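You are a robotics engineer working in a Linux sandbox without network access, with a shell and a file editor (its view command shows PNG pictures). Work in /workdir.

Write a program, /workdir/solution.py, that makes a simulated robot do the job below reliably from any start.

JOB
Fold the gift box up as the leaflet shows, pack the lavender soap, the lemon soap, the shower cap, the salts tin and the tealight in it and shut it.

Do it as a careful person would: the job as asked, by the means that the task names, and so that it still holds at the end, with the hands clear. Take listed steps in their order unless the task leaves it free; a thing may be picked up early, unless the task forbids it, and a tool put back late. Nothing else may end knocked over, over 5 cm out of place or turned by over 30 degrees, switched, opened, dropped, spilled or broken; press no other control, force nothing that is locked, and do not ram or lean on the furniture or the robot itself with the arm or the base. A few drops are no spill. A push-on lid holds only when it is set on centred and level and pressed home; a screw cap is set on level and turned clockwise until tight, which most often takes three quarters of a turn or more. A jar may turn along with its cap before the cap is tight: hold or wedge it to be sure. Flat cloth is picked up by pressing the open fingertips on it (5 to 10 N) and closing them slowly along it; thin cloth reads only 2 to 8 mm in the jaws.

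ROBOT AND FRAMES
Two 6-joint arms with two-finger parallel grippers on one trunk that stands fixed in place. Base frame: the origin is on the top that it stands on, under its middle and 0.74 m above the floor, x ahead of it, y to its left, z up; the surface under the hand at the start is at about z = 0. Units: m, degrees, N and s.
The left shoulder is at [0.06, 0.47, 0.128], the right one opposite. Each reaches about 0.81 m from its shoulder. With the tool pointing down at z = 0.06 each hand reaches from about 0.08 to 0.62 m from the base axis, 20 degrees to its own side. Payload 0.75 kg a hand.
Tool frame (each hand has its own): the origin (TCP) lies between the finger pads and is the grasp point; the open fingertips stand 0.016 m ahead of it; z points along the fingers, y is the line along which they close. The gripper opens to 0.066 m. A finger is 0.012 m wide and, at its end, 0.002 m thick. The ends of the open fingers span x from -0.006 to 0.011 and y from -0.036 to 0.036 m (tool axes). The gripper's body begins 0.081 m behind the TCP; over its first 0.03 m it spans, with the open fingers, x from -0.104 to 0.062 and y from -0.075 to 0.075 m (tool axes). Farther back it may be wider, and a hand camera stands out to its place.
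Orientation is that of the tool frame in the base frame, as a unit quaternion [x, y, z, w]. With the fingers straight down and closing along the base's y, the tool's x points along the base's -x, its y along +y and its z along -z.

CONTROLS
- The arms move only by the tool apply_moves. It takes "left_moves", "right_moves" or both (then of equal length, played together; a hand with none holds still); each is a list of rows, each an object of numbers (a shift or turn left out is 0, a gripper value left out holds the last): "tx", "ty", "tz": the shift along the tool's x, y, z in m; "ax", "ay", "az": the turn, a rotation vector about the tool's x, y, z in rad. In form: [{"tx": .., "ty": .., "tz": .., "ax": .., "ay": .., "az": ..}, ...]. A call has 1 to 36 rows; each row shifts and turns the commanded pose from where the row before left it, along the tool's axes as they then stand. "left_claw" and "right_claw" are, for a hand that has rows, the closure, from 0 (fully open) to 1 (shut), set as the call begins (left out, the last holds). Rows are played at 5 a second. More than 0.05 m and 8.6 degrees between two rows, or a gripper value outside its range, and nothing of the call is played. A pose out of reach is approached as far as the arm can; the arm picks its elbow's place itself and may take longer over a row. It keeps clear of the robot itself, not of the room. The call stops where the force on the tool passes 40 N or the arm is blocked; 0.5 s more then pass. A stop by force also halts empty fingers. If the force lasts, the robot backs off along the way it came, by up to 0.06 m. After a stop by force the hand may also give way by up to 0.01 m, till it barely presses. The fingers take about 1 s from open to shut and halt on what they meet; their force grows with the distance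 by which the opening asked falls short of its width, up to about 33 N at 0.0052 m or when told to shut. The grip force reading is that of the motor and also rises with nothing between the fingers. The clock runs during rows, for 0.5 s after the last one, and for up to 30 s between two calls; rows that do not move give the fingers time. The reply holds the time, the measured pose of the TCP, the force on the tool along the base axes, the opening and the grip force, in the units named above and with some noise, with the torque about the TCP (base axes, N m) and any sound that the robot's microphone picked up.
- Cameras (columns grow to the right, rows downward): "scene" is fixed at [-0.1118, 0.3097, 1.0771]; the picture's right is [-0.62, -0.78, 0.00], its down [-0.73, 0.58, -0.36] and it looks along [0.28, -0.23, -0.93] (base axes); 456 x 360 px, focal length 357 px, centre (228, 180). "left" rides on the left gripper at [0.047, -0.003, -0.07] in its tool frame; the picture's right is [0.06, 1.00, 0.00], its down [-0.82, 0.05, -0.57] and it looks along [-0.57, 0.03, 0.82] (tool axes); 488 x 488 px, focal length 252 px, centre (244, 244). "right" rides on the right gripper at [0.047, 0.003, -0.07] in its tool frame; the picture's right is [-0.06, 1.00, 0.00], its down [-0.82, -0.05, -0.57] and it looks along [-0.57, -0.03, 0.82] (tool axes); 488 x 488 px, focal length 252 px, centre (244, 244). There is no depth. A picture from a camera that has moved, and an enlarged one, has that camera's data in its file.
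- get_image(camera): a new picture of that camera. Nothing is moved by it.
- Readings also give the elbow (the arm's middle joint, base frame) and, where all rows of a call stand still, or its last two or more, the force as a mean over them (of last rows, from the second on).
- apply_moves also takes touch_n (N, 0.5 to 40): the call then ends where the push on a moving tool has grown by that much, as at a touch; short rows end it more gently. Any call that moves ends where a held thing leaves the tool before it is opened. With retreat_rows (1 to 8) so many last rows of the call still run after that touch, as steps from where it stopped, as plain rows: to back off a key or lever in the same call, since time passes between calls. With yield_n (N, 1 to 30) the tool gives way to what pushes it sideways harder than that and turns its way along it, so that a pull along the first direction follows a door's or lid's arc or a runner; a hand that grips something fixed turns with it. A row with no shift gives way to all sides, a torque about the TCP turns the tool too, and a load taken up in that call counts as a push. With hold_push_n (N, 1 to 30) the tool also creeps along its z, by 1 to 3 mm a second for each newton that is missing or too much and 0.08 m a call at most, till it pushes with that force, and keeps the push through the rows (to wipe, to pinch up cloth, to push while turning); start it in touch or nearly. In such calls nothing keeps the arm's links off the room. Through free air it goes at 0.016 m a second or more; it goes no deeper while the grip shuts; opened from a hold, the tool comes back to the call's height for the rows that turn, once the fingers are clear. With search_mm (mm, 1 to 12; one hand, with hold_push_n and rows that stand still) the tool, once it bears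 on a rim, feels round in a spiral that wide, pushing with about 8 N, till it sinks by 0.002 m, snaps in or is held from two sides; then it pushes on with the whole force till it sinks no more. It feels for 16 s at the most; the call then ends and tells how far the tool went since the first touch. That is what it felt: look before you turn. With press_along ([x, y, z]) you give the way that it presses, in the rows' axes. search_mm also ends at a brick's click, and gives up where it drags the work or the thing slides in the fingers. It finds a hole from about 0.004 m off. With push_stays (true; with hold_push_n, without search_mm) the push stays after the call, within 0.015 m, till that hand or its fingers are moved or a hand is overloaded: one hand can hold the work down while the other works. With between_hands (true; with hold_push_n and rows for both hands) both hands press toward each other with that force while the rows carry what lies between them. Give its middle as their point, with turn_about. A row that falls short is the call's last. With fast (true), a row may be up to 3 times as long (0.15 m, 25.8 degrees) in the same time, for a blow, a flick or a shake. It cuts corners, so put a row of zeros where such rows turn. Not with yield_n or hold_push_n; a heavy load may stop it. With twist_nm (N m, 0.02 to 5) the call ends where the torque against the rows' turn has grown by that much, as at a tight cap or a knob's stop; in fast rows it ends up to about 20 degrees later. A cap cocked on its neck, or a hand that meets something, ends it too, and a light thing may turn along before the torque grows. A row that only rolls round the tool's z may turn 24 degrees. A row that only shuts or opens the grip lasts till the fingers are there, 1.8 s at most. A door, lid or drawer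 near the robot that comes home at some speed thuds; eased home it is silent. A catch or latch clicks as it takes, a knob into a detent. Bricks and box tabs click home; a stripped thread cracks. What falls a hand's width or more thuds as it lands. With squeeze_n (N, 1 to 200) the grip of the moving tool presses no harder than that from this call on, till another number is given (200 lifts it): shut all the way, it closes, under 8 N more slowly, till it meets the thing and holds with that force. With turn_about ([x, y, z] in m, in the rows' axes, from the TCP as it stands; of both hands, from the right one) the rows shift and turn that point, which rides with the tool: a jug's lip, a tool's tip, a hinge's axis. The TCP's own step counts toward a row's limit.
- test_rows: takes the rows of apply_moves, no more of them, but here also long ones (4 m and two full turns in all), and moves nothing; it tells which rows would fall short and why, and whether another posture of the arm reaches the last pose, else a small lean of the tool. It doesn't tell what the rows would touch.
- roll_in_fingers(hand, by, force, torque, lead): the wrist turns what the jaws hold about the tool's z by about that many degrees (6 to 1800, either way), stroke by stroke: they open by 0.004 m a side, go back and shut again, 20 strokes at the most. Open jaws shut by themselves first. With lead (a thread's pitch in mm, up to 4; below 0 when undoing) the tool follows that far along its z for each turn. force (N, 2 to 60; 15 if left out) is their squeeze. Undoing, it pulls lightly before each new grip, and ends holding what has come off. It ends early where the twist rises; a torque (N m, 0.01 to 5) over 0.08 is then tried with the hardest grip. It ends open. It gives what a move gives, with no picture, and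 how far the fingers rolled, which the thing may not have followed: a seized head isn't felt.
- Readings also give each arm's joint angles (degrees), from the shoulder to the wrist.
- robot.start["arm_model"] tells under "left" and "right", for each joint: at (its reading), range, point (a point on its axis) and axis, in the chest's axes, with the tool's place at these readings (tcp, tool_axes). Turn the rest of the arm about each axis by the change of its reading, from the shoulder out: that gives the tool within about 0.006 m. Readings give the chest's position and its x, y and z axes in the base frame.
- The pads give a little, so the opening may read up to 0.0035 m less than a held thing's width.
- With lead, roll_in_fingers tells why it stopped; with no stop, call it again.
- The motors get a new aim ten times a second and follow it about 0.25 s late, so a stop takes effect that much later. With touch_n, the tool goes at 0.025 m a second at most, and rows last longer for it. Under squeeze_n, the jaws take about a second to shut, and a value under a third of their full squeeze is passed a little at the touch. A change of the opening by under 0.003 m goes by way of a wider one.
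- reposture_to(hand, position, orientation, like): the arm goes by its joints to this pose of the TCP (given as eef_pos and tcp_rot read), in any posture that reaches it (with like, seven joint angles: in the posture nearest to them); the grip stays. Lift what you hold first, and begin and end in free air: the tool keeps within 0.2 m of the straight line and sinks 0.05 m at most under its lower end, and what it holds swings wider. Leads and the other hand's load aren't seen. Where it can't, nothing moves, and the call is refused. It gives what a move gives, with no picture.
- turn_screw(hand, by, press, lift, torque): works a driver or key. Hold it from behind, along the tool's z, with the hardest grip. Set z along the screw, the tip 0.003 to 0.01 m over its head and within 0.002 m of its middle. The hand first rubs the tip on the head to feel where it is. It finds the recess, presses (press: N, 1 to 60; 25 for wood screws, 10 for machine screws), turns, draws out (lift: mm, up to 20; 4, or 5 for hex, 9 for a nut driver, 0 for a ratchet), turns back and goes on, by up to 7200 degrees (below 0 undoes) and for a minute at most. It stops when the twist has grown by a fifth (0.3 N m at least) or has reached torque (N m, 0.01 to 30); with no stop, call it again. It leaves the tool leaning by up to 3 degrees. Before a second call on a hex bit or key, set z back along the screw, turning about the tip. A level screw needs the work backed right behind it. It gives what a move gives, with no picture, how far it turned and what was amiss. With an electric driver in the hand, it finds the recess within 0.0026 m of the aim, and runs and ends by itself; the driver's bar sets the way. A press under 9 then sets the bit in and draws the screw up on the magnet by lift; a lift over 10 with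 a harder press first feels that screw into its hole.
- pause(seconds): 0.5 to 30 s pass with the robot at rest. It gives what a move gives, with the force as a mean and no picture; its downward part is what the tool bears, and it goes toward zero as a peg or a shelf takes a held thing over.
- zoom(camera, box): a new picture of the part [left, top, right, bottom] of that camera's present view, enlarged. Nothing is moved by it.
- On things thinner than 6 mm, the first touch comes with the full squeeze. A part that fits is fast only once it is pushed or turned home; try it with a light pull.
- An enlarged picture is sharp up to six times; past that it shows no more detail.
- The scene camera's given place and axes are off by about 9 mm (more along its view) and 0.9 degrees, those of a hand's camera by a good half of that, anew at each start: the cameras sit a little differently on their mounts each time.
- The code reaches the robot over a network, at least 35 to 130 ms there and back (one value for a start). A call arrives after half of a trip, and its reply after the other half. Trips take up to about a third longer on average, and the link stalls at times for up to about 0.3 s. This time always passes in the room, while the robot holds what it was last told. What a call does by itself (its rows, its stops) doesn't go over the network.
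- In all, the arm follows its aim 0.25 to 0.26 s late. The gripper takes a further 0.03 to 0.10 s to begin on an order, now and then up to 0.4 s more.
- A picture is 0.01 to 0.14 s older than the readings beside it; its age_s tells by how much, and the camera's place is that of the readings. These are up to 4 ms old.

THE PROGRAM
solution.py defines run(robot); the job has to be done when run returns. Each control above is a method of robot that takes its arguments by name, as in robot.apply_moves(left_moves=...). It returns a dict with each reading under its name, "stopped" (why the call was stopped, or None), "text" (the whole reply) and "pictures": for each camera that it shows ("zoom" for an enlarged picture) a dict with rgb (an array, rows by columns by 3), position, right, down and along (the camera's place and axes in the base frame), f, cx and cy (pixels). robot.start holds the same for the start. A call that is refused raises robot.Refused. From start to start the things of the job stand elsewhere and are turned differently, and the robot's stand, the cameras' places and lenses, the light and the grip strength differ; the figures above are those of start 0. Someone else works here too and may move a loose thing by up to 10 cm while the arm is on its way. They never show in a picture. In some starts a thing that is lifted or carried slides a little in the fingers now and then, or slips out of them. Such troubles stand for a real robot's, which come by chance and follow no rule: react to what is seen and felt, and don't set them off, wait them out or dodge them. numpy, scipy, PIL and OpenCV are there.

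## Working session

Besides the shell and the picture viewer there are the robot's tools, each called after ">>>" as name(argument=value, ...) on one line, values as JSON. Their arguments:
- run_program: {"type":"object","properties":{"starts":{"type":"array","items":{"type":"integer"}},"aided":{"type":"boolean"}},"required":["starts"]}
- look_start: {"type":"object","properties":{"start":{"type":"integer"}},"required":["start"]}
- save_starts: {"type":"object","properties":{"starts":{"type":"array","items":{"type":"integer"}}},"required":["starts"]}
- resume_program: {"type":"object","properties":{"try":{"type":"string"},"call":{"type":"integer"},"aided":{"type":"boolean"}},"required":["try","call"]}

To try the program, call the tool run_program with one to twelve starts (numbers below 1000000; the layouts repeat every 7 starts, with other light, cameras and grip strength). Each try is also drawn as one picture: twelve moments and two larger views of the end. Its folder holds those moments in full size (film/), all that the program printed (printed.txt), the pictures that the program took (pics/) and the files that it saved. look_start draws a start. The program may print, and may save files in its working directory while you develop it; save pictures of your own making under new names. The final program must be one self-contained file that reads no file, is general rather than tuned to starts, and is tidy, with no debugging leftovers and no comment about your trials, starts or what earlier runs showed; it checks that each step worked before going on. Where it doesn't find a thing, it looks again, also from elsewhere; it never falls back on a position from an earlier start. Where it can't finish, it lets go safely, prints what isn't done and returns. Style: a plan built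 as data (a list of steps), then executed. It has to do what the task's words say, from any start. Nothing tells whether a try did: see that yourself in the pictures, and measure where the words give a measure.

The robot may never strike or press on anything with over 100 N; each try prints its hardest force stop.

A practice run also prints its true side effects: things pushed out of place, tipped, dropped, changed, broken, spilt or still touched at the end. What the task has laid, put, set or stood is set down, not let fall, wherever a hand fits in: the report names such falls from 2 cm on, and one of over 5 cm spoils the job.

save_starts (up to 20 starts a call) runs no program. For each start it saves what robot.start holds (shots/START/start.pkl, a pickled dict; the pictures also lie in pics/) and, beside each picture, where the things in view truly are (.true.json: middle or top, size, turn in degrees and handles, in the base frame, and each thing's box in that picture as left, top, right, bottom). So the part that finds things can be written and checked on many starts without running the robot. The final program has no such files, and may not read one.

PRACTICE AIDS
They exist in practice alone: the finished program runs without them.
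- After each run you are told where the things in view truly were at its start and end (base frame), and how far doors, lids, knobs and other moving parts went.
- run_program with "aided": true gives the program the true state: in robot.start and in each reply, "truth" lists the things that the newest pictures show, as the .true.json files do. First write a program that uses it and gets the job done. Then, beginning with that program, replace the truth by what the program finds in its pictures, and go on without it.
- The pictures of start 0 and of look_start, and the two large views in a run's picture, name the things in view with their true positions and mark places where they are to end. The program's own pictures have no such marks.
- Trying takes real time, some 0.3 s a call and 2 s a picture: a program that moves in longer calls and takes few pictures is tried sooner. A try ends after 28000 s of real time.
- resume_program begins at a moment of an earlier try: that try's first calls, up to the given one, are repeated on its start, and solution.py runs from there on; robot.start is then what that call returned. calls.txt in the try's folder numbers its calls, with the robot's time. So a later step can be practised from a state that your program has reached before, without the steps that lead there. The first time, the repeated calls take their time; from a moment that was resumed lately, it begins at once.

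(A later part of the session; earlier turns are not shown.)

```bash
cd /workdir && awk '/PART front stand/{f=1} f{print} f&&/RESULT front/{exit}' runs/084_start9/log.txt | cut -c1-150 | head -60; grep -B3 -A3 'SEARCH salts' runs/084_start9/log.txt | cut -c1-120;  grep -e SLIDE -e PART runs/084_start9/log.txt | cut -c1-90 | sed -n 8,45p
```

```text
PART front stand_front 336 t823 real1137 left box 181 74 167 e(4 2 0.8)
  337 r t825 at -24 54 3 err -1.8 -1 -0.9 F 0 -1 6 w0.0    
  338 r t826 at -24 55 3 err -1.7 -0.5 -0.9 F -1 -5 10 w0.0    
  339 l t828 at -23 -177 4 err 0.7 -0.7 1.1 F 2 -1 3 w65.5    
  340 l t830 at -25 -169 4 err -1.4 0.7 0.8 F 0 -8 5 w65.8    
  340 r t830 at -24 56 3 err -1.6 1.1 -0.8 F -2 -2 17 w0.0    
  341 l t832 at -25 -169 4 err -1.4 0.9 0.8 F -1 -5 -2 w65.8    
  342 l t833 at -25 -168 8 err -0.7 1.2 1.9 F 0 -8 -3 w65.8    
  343 l t834 at -25 -169 8 err -0.9 1 1.8 F 2 -3 -1 w65.7    
  344 l t835 at -25 -180 7 err -1.4 0.4 1.6 F -1 1 -2 w65.8    
  345 l t837 at -24 -178 4 err 0.4 -1.6 0.8 F 2 -3 8 w66.1    
  346 l t839 at -25 -169 4 err -0.7 1 1.2 F 2 -9 2 w66.2    
  346 r t839 at -23 56 3 err -1.4 1.3 -0.9 F 0 9 25 w0.0    
  347 l t840 at -25 -169 4 err -0.7 1.1 1.1 F 4 -13 2 w66.2    
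  348 l t843 at -26 -159 42 err -1.9 1.4 4.7 F 4 -12 2 w66.2    
 * 349 left x1 0.88 box 180 75 166 e(2 4 0.3) top=26~6(17.5) inner=8~7(14.8) 1s
  350 l t846 at -25 -175 34 err -1 2.4 3.5 F 1 -1 0 w65.5    
  350 r t846 at -26 56 3 err -1.5 1.3 -0.8 F -1 4 16 w0.0    
  351 l t849 at -28 -172 17 err -3.4 -4.2 1.7 F 2 -11 1 w66.2    
  352 l t851 at -24 -133 73 err -0.3 2.3 3.9 F 1 0 -2 w65.6    
  353 l t853 at -23 -58 89 err 0.8 2.4 2.8 F 1 -1 -1 w65.6    
  354 l t855 at -21 -34 63 err 2.8 1.7 1.9 F -1 1 0 w65.6    
  354 r t855 at -26 55 3 err -1.5 0.7 -0.9 F 0 4 23 w0.0    
  355 l t856 at -26 -33 63 err 1.1 3.8 3.3 F 1 0 0 w65.6    
  356 l t858 at -23 -37 59 err 1.7 2.3 0.3 F -1 3 1 w65.6    
  358 l t865 at -22 -154 121 err 2.2 1.4 1.7 F -1 1 0 w65.6    
  358 r t865 at -25 55 3 err -1.4 0.4 -0.9 F -1 2 12 w0.0    
 * 359 left x1 0.94 box 180 75 166 e(2 3 0.4) front=-4~2(-0.0) top=28~5(4.5) inner=-20~5(0.6) 1s
PEEK front
  360 r t868 at -24 52 40 err -0.3 -2.7 1.1 F 0 -2 -2 w0.0    
  361 l t871 at -25 -409 265 err 0.8 4.1 2.5 F -1 0 1 w65.6    
  362 r t874 at -58 -60 132 err 1.3 -0.8 3.3 F 0 0 0 w65.6    
 * 363 right x1 0.93 box 179 75 166 e(2 4 0.3) top=25~5(4.5) inner=-18~6(0.6) 1s
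RESULT front -2.4~1.3 -0.0 top=25(4.5) inner=-18(0.6) NOT DONE
GRASP salts tin right to 410 -170
  127 r t314 at -136 279 69 err 1.3 -2.3 4.2 F -1 0 1 w65.9    
 * sees False 0.23 sal(-38 9 0 0)
SEARCH salts tin sal(-38 9 0 0)
  found 0.86 sal(5 3 0 0)
GRASP salts tin right to 390 -170
  132 r t318 at -180 276 65 err -0.1 0.4 -0.2 F 0 0 1 w65.9    
SLIDE to 164 250 -172
PART side+ fold_flap 191 t490 real679 left box 162 250 -171 e(1 3 0.3)
SLIDE to 120 233 -178
SLIDE to 84 192 -180
SLIDE to 56 150 -180
PART back ear- tuck_ear 219 t562 real794 right box 61 153 180 e(2 3 0.7)
PART front ear+ tuck_ear 234 t600 real849 left box 62 152 180 e(3 3 0.8)
PART front ear- tuck_ear 249 t633 real894 left box 60 154 180 e(1 4 0.8)
SLIDE to 68 225 172
PART back ear+ tuck_ear 272 t685 real961 left box 67 212 175 e(4 2 0.8)
SLIDE to 100 167 165
SLIDE to 148 117 165
SLIDE to 188 75 165
PART front stand_front 336 t823 real1137 left box 181 74 167 e(4 2 0.8)
PART front stand_front 367 t883 real1210 left box 180 74 166 e(3 3 0.4)
PART front roll_front 394 t931 real1266 left box 179 74 166 e(2 2 0.2)
PART wing+ fold_flap 442 t1024 real1359 right box 178 76 165 e(4 3 0.5)
PART wing- fold_flap 472 t1104 real1431 right box 178 75 165 e(5 4 -0.4)
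SLIDE to 188 113 171
SLIDE to 200 175 172
PART flap fold_flap 512 t1191 real1526 right box 200 163 170 e(3 4 0.1)
SLIDE to 188 113 172
SLIDE to 176 50 172
PART lavender soap pack 550 t1258 real1613  box 182 58 172 e(3 5 0.5)
PART lemon soap pack 565 t1287 real1653  box 182 59 172 e(3 6 0.8)
PART salts tin pack 578 t1309 real1679  box 181 58 172 e(2 5 0.8)
PART tealight pack 591 t1329 real1704  box 182 57 172 e(3 4 0.7)
PART shower cap pack 604 t1351 real1731  box 180 59 172 e(1 4 0.7)
PART shower cap pack 612 t1366 real1748  box 180 59 171 e(1 4 0.4)
SLIDE to 188 100 171
SLIDE to 212 125 170
PART back crease_back 652 t1457 real1859 left box 208 117 167 e(2 4 0.5)
PART lid raise_lid 668 t1491 real1912 right box 210 118 167 e(3 4 0.8)
PART lid tuck_lid 688 t1540 real1986 right box 208 121 168 e(1 4 1.0)
```

```bash
cd /workdir; wc -l src/*.py; cat src/item.py; cat src/plan.py
```

```text
   104 src/arm.py
   238 src/belief.py
    74 src/body.py
    89 src/card.py
   228 src/cell.py
    99 src/dev.py
   157 src/find.py
    43 src/ground.py
    31 src/item.py
   307 src/jobs.py
   159 src/kin.py
   181 src/motion.py
   255 src/ops.py
   107 src/plan.py
   317 src/stage.py
   153 src/view.py
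  2542 total


# ---------------------------------------------------------------- the items
class Item:
    """A thing to be packed; its pose lies under its middle, with x along its length."""

    def __init__(self, name, size, slot, hue, saturation, skirt):
        self.name, self.size, self.slot, self.round = name, vec(*size), vec(*slot, CARD), size[0] == size[1]
        self.hue, self.saturation, self.skirt = hue, saturation, skirt
        self.pose, self.sure = None, 0.6 if hue is None else 0.45
        self.turns = pose(R=turn(2, np.arange(0, 180, 15) if self.round else [0]))
        x, y, z = self.size / 2
        if self.round:
            self.normals = turn(2, np.arange(0, 360, 15)) @ X
            self.rim, self.cores = x * self.normals, (x - z) * self.normals[::3]
        else:
            edge = np.array(along_sides([(x, -y), (x, y), (-x, y), (-x, -y)], 0.008))
            self.rim, self.normals = edge[:, :3] * (1, 1, 0), edge[:, [3, 2, 0]] * (1, -1, 0)
            self.cores = vec(*[(i * (x - z), j * (y - z), 0) for i in (-1, -0.33, 0.33, 1) for j in (-1, 1)])

    @property
    def balls(self):
        return with_radii(apply(self.pose, self.cores + self.size[2] / 2 * Z), 0.575 * self.size[2])


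# name, size, place in the box, hue (None: white), saturation, how far down its sides the colour goes
ITEMS = [("shower cap", (0.068, 0.04, 0.018), (-0.048, -0.03), 341, 0.26, 0.018),
         ("lavender soap", (0.062, 0.042, 0.02), (-0.05, 0.036), 260, 0.35, 0.02),
         ("lemon soap", (0.062, 0.042, 0.02), (0.04, 0.038), 52, 0.6, 0.02),
         ("salts tin", (0.05, 0.05, 0.02), (0.014, -0.02), 215, 0.55, 0.006),
         ("tealight", (0.038, 0.038, 0.018), (0.063, -0.032), None, 0, 0)]


# ---------------------------------------------------------------- the plan
class Fold:
    """Work on a crease: how far it is bent and for how many seconds, and where folds (or their sums) must come to rest."""

    def __init__(self, name, job, action, top, dwell, rest):
        self.name, self.job, self.action, self.top, self.dwell, self.rest = name, job, action, top, dwell, rest
        self.hinges = ",".join(rest).split(",")

    def done(self, cell):
        return cell.doubt(self.name) < SURE and all(
            low < sum(cell.angles[name] for name in names.split(",")) < high for names, (low, high) in self.rest.items())

    def check(self, cell, upset):
        """Measure the outcome; a bad one, or one after a mishap, is measured afresh."""
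        if upset or not self.done(cell):
            cell.expect(**{name: (cell.angles[name], 6 if name == "top" else 12) for name in self.hinges})
        cell.measure(self.name)


class Load:
    """An item that has to lie in the box."""

    def __init__(self, name):
        self.name, self.job, self.action = name, Packing, pack

    def done(self, cell):
        return cell.items[self.name].pose is not None and cell.holds(cell.items[self.name])

    def check(self, cell, upset):
        if all(map(cell.holds, cell.placed())):
            cell.take_stock()


def any_order(cell, parts):
    return {part: part.job(cell, part) for part in parts if not part.done(cell)}


def in_turn(cell, parts):
    """Only the part that follows the last one done."""
    left = list(itertools.takewhile(lambda part: not part.done(cell), parts[::-1]))[::-1]
    return {part: Series(*[later.job(cell, later) for later in left]) for part in left[:1]}


def each(names, job, action, top, dwell, rest):
    return [Fold(name, job, action, top, dwell, {name: rest}) for name in names]


Step = collections.namedtuple("Step", "title order parts")
PLAN = [
    Step("fold both sides up", any_order, each(["side+", "side-"], flap_job, fold_flap, 157, 11, (81, 99))),
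    Step("turn the four ears in", any_order,
         each(["front ear+", "front ear-"], ear_job, tuck_ear, 152, 3, (70, 98))
         + each(["back ear+", "back ear-"], ear_job, tuck_ear, 165, 6, (70, 102))),
    Step("stand the front wall up and roll it over", in_turn, [
        Fold("front", stand_job, stand_front, None, 4, {"front": (35, 110), "top,inner": (44, 220)}),
        Fold("front", roll_job, roll_front, None, 0, {"front": (82, 100), "top,inner": (160, 200)})]),
    Step("fold the lid's wings and flap up", any_order,
         each(["wing+", "wing-"], flap_job, fold_flap, 160, 7, (86, 110)) + each(["flap"], flap_job, fold_flap, 115, 4, (55, 85))),
    Step("pack the five items", any_order, [Load(row[0]) for row in ITEMS]),
    Step("raise the back wall and shut the lid", in_turn, [
        Fold("back", back_job, crease_back, 60, 3, {"back": (12, 100), "lid": (-20, 100)}),
        Fold("lid", raise_job, raise_lid, 60, 4, {"back": (RAISED, 100), "lid": (22, 100)}),
        Fold("lid", tuck_job, tuck_lid, 112, 8, {"back": (80, 100), "lid": (85, 100)})]),
]
RETRIES = 8


def finished(cell, step):
    return all(part.done(cell) for part in (step.parts if step.order is any_order else step.parts[-1:]))


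def perform(cell, step):
    """Do the parts of a step, till each is seen to be done."""
    for _ in range(len(step.parts) + RETRIES):
        part, upset = None, False
        try:
            cell.review()
            part, hands = stage(cell, step)
            part.action(hands, part)
        except Trouble as trouble:
            print("%s: %s" % (step.title, trouble))
            upset = True
            cell.back_off()
        if part:
            with contextlib.suppress(Trouble):
                part.check(cell, upset)
        cell.caution, cell.setbacks = (0.0, 0) if part and part.done(cell) else (cell.caution, cell.setbacks + 1)
        if finished(cell, step):
            return
    raise Trouble("it did not work in %d more tries" % RETRIES)


def run(robot):
    cell, left = Cell(robot), list(PLAN)
    try:
        cell.survey()
        while left:
            perform(cell, left[0])
            left.pop(0)
        print("The box is folded, packed and shut.")
    except (Trouble, robot.Refused) as trouble:
        print("Stopped (%s). Not done: %s." % (trouble, "; ".join(step.title for step in left)))
    with contextlib.suppress(Trouble, robot.Refused):
        cell.back_off()
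        cell.rest()
```

```bash
cd /workdir; cat src/stage.py
```

```text
# ---------------------------------------------------------------- moving the items
def grasp_options():
    """Ways to hold an item across its short side, in the item's frame."""
    return Part([Option([aim(vec(0, 0, 0.005 + 0.0055 * sin(abs(lean))), leaning(X, lean), roll * Y)], abs(lean) / 25)
                 for lean in (0, 20, -20) for roll in (1, -1)], [OPEN], 0.075)


GRASPS, UPRIGHT = grasp_options(), slice(2)


def grasp_costs(cell, hand, item, places, width):
    """For each place of an item and each grasp: what it costs this hand among the other things."""
    costs = GRASPS.costs(cell, hand, places, 0.003)
    good = np.isfinite(costs)
    a = hand_balls((places[:, None] @ GRASPS.keys[:, 1])[good], width)
    card = apply(cell.box, card_points(cell.angles))
    card = card[card[:, 2] > 0.008]
    room = np.minimum(gap(a, cell.item_balls(item)), 2 * point_gap(a, card))
    costs[good] += np.where(room > -0.012, 150 * np.maximum(0.006 - room, 0), np.inf)
    astride = (np.abs(apply(np.linalg.inv(places), card)[..., :2]) < vec(item.size[0], width) / 2 + 0.005).all(-1).any(-1)
    return np.where(astride[:, None], np.inf, costs)


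def handiness(cell, hand, item, places):
    """For each place of an item, what it costs this hand to take it from there with upright fingers."""
    stances = places[:, None] @ item.turns
    return grasp_costs(cell, hand, item, stances.reshape(-1, 4, 4), OPEN)[:, UPRIGHT].reshape(len(places), -1).min(1)


def takers(cell, item):
    return [hand for hand in SIGN if np.isfinite(handiness(cell, hand, item, item.pose[None])[0])]


def elbow_room(cell, item, spots):
    """For each spot, how much room an item has there."""
    a = with_radii(spots[:, None] * (1, 1, 0) + 0.01 * Z, np.linalg.norm(item.rim, axis=1).max())
    return np.min([lookup(cell.ground.table, spots) - 0.04, cell.ground.gap(a) - 0.01, gap(a, cell.item_balls(item)),
                   point_gap(a, apply(cell.box, card_points(cell.angles)))]
                  + [post_gap(a, *plinth, 1) for plinth in PLINTHS], 0)


def pull(cell, item):
    """With shut fingertips on its top, draw an item that cannot be grasped where it lies to a handier place."""
    tips = pressing([item.size[2] * Z])
    shifts = np.array([length * turn(2, heading) @ X for length in (0.035, 0.06, 0.09) for heading in range(0, 360, 15)])
    rooms = np.array([elbow_room(cell, item, item.pose[:3, 3] + share * shifts) for share in (0, 0.33, 0.66, 1)])
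    shifts = shifts[rooms.min(0) > np.minimum(rooms[0], 0) - 0.004]
    places = pose(np.r_[[NONE], shifts]) @ item.pose
    card = apply(cell.box, card_points(cell.angles))
    a = hand_balls(places[:, None] @ tips.keys[:, 1], 0)
    clear = np.minimum(gap(a, cell.item_balls(item)), point_gap(a, card)) > 0
    gain = np.min([handiness(cell, hand, item, places) for hand in SIGN], 0)
    costs = np.array([np.where(clear, tips.costs(cell, hand, places, 0.004), np.inf) for hand in SIGN])
    total = costs[:, :1] + costs + gain[:, None] + 30 * np.linalg.norm(places[:, :3, 3] - item.pose[:3, 3], axis=1)[:, None]
    if not np.isfinite(total.min()):
        raise Trouble("no way to get at the " + item.name)
    h, p, t = np.unravel_index(total.argmin(), total.shape)
    hand, before, tip = list(SIGN)[h], item.pose, tips.keys[t, 1]
    hover, shift = raised(before @ tip, 0.05), places[p, :3, 3] - before[:3, 3]
    cell.travel(hand, hover, 0.045)
    cell.spot(hand, item)
    if close_to(before, item.pose, 0.015, 360) and close_to(hover, cell.arms[hand].aim, 0.02, 5):
        touch = pose(item.pose[:3, 3], before[:3, :3]) @ tip
        cell.jaws(hand, 0)
        cell.press({hand: touch})
        touch = raised(touch, (cell.arms[hand].pose - touch)[2, 3])
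        cell.go(hand, pose(shift) @ touch, 0.006, 2 * unit(shift) - 6 * Z)
        item.pose = pose(shift) @ item.pose
        cell.go(hand, raised(cell.arms[hand].aim, 0.06), 0.02)
        cell.jaws(hand, 0.045)
        cell.spot(hand, item)


def choose_grasp(cell, item, places, extra):
    """The best hand, the item's pose as it is grasped, the grasp, and the place to take it to."""
    starts = item.pose @ item.turns
    best, choice = np.inf, None
    for hand in SIGN:
        picks = grasp_costs(cell, hand, item, starts, OPEN)
        if np.isfinite(picks).any():
            rolls = [ik(hand, T[:, None] @ GRASPS.keys[:, 1])[..., 5] for T in (starts, places)]
            total = (picks[:, None] + grasp_costs(cell, hand, item, places, item.size[1] + 0.01) + extra[:, None]
                     + np.abs(rolls[0][:, None] - rolls[1]) / 600 + np.abs(rolls[0] - cell.arms[hand].q[5])[:, None] / 600)
            s, p, g = np.unravel_index(total.argmin(), total.shape)
            if total[s, p, g] < best:
                best, choice = total[s, p, g], (hand, starts[s], GRASPS.keys[g, 1], places[p])
    if choice is None:
        raise Trouble("no way to take the " + item.name)
    return choice


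def grips(cell, hand, item):
    return abs(cell.arms[hand].width - item.size[1]) < 0.007


def set_down(cell, hand, item, place, grasp):
    goal = place @ grasp
    cell.go(hand, raised(goal, 0.015), 0.02, carrying=True)
    cell.go(hand, goal, 0.005, -1.5 * Z, carrying=True)
    cell.jaws(hand, item.size[1] + 0.01)
    item.pose = place
    cell.go(hand, raised(goal, 0.065), 0.02)


def carry(cell, item, places, extra, boxed=False):
    """Take an item to the best of some places and set it down there; if that fails, put it back or find it again."""
    cell.let_up()
    for _ in range(6):
        if not takers(cell, item):
            pull(cell, item)
            continue
        hand, start, grasp, place = choose_grasp(cell, item, places, extra)
        hover, box = raised(start @ grasp, 0.06), cell.box
        cell.travel(hand, hover, OPEN)
        cell.spot(hand, item)
        start = pose(item.pose[:3, 3], (start if item.round else item.pose)[:3, :3])
        if close_to(hover, raised(start @ grasp, 0.06), 0.02, 20) and close_to(hover, cell.arms[hand].aim, 0.02, 5):
            break
    else:
        raise Trouble("the %s does not stay put" % item.name)
    cell.go(hand, raised(start @ grasp, 0.03))
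    cell.go(hand, start @ grasp, 0.01)
    cell.jaws(hand, 0, 6, squeeze_n=16)
    try:
        if not grips(cell, hand, item):
            raise Trouble("the %s is not in the fingers" % item.name)
        cell.travel(hand, raised(place @ grasp, 0.065), load=item)
        if not grips(cell, hand, item):
            raise Trouble("the %s has slipped out" % item.name)
        grasp = cell.grasp_seen(hand, item, grasp)
        if boxed and not close_to(box, cell.box, 0.025, 8):
            raise Moved("the box has moved")
        set_down(cell, hand, item, cell.box @ np.linalg.inv(box) @ place if boxed else place, grasp)
    except Trouble:
        cell.jaws(hand, 0)
        if grips(cell, hand, item):
            cell.travel(hand, raised(start @ grasp, 0.065), load=item)
            set_down(cell, hand, item, start, grasp)
        else:
            item.pose = pose(cell.arms[hand].pose[:3, 3] * (1, 1, 0))
            cell.jaws(hand, OPEN)
            cell.back_off()
            cell.search(item)
        raise
    cell.spot(hand, item)


def park(cell, item, busy, box):
    """Set an item aside, off the busy balls and well off the line along which the box gets slid."""
    spots = np.c_[GRID[::4, ::4].reshape(-1, 2), np.zeros(GRID[::4, ::4, 0].size)]
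    spots = spots[np.minimum(elbow_room(cell, item, spots), gap(with_radii(spots[:, None], 0.04), busy)) > 0.025]
    x, y, _ = apply(np.linalg.inv(box), spots).T
    extra = (20 * np.maximum(0.28 - np.hypot(x, y - np.clip(y, -0.2, 0.5)), 0)
             + 3 * np.linalg.norm(spots - item.pose[:3, 3], axis=1) + 6 * np.maximum(0.05 - spots[:, 0], 0))
    best = np.argsort(extra)[:150]
    places = pose(spots[best, None], turn(2, np.arange(0, 180, 45))).reshape(-1, 4, 4)
    carry(cell, item, places, np.repeat(extra[best], 4))


def clear_way(cell, busy, box):
    """Set aside the items that are in the way of these balls; tell whether there were any."""
    found = [item for item in cell.items.values() if not cell.holds(item) and gap(item.balls, busy) < 0.012]
    for item in sorted(found, key=lambda item: -np.linalg.norm(item.pose[:3, 3] - box[:3, 3])):
        park(cell, item, busy, box)
    return bool(found)


class Packing:
    """The job of putting an item in its place in the box, with a hand that can take it from where it lies."""

    def __init__(self, cell, load):
        self.item, self.card = cell.items[load.name], thinned(card_points(cell.angles))
        self.hands = takers(cell, self.item)
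        self.room = 0 if self.hands else 0.14
        self.hands = self.hands or [min(SIGN, key=lambda hand: np.linalg.norm(SHOULDER[hand] - self.item.pose[:3, 3]))]

    def solve(self, cell, boxes, slack=0.0):
        costs = [GRASPS.costs(cell, hand, boxes @ pose(self.item.slot), slack)[:, UPRIGHT].min(1) for hand in self.hands]
        crowding = self.room - cdist(apply(np.linalg.inv(boxes), self.item.pose[:3, 3])[:, :2], self.card[:, :2]).min(1)
        return cell.ground.card_cost(boxes, self.card, slack) + np.min(costs, 0) + 100 * np.maximum(crowding, 0), [None] * len(boxes)

    def prepare(self, cell, choice):
        return cell


def pack(cell, load):
    item = cell.items[load.name]
    carry(cell, item, cell.box @ pose(item.slot, turn(2, vec(0, 180))), np.zeros(2), True)


# ---------------------------------------------------------------- moving the box
class Stations:
    """Poses that the box can be slid to, the easiest first, by ways that keep well off other things."""

    def __init__(self, cell):
        yaw, card = yaw_of(cell.box), thinned(np.r_[card_points(cell.angles), COVER["floor"] + 0.02 * Z])
        headings = 180 * round(yaw / 180) + np.arange(-45, 46, 7.5) if cell.angles["back"] < RAISED else [yaw]
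        grid = np.stack(np.meshgrid(np.arange(0.056, 0.42, 0.012), np.arange(-0.3, 0.301, 0.025), headings), -1)
        self.places = np.r_[[(*cell.box[:2, 3], yaw)], grid.reshape(-1, 3)]
        risk = cell.ground.card_cost(flat(*self.places.T), card, 0.12, 0.018)
        i, j = cKDTree(self.places / (0.012, 0.025, 7.5)).query_pairs(2.3, output_type="ndarray").T
        toll = np.linalg.norm((self.places[i] - self.places[j]) / (1, 1, 250), axis=1) * (8 + 8 * (risk[i] ** 2 + risk[j] ** 2))
        effort, self.before = dijkstra(sparse.csr_matrix((toll + 1e-6, (i, j)), (len(risk),) * 2), False, 0, True)
        self.order = np.argsort(effort)[1:np.isfinite(effort).sum()]
        self.boxes, self.effort = flat(*self.places[self.order].T), effort[self.order]

    def way(self, k):
        """The box's poses on the way to one of them."""
        stops = [self.order[k]]
        while stops[0]:
            stops.insert(0, self.before[stops[0]])
        boxes = flat(*self.places[stops].T)
        return np.array([T for a, b in zip(boxes, boxes[1:]) for T in blend(a, b, 0.013, 2.6)])


@functools.lru_cache(None)
def drag_options(on_lid):
    if on_lid:
        return pressing([(x, y, CARD) for y in (0.23, 0.19, 0.27) for x in (0, 0.055, -0.055)])
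    return pressing([(x, y, CARD) for y in (0, -0.035, 0.045, 0.122, -0.06) for x in (0, 0.055, -0.055)])


def choose_drag(cell, way):
    """Fingertips that lead the box as far along the way as can be: one can shift it, it takes two to turn it."""
    card = card_points(cell.angles | ({"back": 0, "lid": 0} if cell.angles["back"] < RAISED else {}))
    card = np.r_[card[card[:, 2] > 0.008], cell.contents()]
    parts = [drag_options(False), drag_options(True)]
    parts = [part.only(point_gap(part.balls, card).min(1) > 0.004) for part in parts]
    boxes = np.r_[cell.box[None], way]
    costs = {(hand, k): np.maximum.accumulate(part.costs(cell, hand, boxes, 0.002))
             for hand in SIGN for k, part in enumerate(parts)}
    teams = [[(hand, 0), (OTHER[hand], 1)] for hand in SIGN]
    if abs((yaw_of(way[-1]) - yaw_of(cell.box) + 180) % 360 - 180) < 2:
        teams += [[(hand, 0)] for hand in SIGN]
    for end in range(len(way), 0, -1):
        for team in sorted(teams, key=lambda team: sum(costs[member][end].min() + 1 for member in team)):
            picks = [(hand, parts[k], costs[hand, k][end].argmin()) for hand, k in team]
            if all(np.isfinite(costs[member][end].min()) for member in team) and (len(team) == 1 or all(
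                    gap(*[part.arm(cell, hand, box, k) for hand, part, k in picks]) > 0.012 for box in boxes[:end + 1:3])):
                return way[:end], {hand: part.keys[k, 1] for hand, part, k in picks}
    raise Trouble("no way to slide the box")


def drag(cell, hands, way):
    """Lead the box along a stretch of its way with the fingertips that stand on it."""
    before = cell.box
    tips = {hand: np.linalg.inv(before) @ cell.arms[hand].aim for hand in hands}
    shifts = {hand: (way[-1] @ T - before @ T)[:3, 3] for hand, T in tips.items()}
    longest = max(map(np.linalg.norm, shifts.values())) + 1e-4
    pushes = {}
    for hand, shift in shifts.items():
        outward = unit(cell.arms[hand].pose[:3, 3] - SHOULDER[hand]) @ shift
        down = max(np.linalg.norm(shift) - 0.25 * outward, 0.5 * longest)
        pushes[hand] = (12 if len(cell.contents()) else 9) * (0.6 * shift - down * Z) / longest
    steps = [T for a, b in zip([before, *way], way) for T in blend(a, b, 0.007, 1.3)]
    cell.slid(way[-1])
    cell.play({hand: [box @ T for box in [before, before] + steps] for hand, T in tips.items()}, pushes)


def slide(cell, way):
    """Slide the box along the way, or as far as it goes without setting the fingertips anew; look between the stretches."""
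    way, tips = choose_drag(cell, way)
    start, card = cell.box, thinned(card_points(cell.angles))
    boxes = np.r_[start[None], way]
    busy = [with_radii(apply(boxes[min(2, len(way)):], card), 0.008)] + [hand_balls(boxes @ T, 0) for T in tips.values()]
    clear_way(cell, np.concatenate([a.reshape(-1, 4) for a in busy]), way[-1])
    slope = np.tan(np.radians(cell.angles["back"]))
    cell.bring({hand: (cell.box @ raised(T, 0.035 + slope * max(T[1, 3] - HY, 0)), 0) for hand, T in tips.items()})
    cell.confirm(next(iter(tips)), start)
    cell.press({hand: cell.box @ T for hand, T in tips.items()})
    try:
        for k, stretch in enumerate(np.array_split(way, len(way) // 7 + 1)):
            if k:
                cell.look("scene")
                if not close_to(cell.box, stretch[0], 0.035, 10):
                    break
            drag(cell, tips, stretch if len(tips) > 1 else pose(stretch[:, :3, 3], cell.box[:3, :3]))
        cell.let_up()
    except Trouble:
        cell.back_off()
    cell.look(next(iter(tips)), True)


def best_station(cell, jobs):
    """A way to a pose of the box that suits the first job that can be done at all, and if possible the others."""
    stations = Stations(cell)
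    boxes, effort = stations.boxes, stations.effort
    for job in jobs.values():
        costs = np.full(len(boxes), np.inf)
        for k in range(0, len(boxes), 150):
            if np.sort(costs)[7] < effort[k] + 0.3:
                break
            costs[k:k + 150] = job.solve(cell, boxes[k:k + 150])[0] + effort[k:k + 150]
        best = np.argsort(costs)[:min(40, np.isfinite(costs).sum())]
        if len(best):
            later = sum(0.5 * np.minimum(other.solve(cell, boxes[best])[0], 3)
                        for other in jobs.values() if other is not job)
            return stations.way(best[np.argmin(costs[best] + later)])
    raise Trouble("no place for the box from which to go on")


def stage(cell, step):
    """Choose a part of a step, and see to it that the box lies right for it and that no item is in the way."""
    for slides in range(7):
        jobs = step.order(cell, step.parts)
        patience = slides + 3 * (step.order is in_turn and step.parts[0] not in jobs)
        solved = {part: job.solve(cell, cell.box[None], 0.004 if patience else 0.001) for part, job in jobs.items()}
        if not solved:
            raise Trouble("it seems done already")
        part = min(solved, key=lambda part: solved[part][0][0])
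        (cost,), (choice,) = solved[part]
        if cost < 3 + 2 * patience:
            return part, jobs[part].prepare(cell, choice)
        slide(cell, best_station(cell, jobs))
    raise Trouble("the box does not come to lie right")
```

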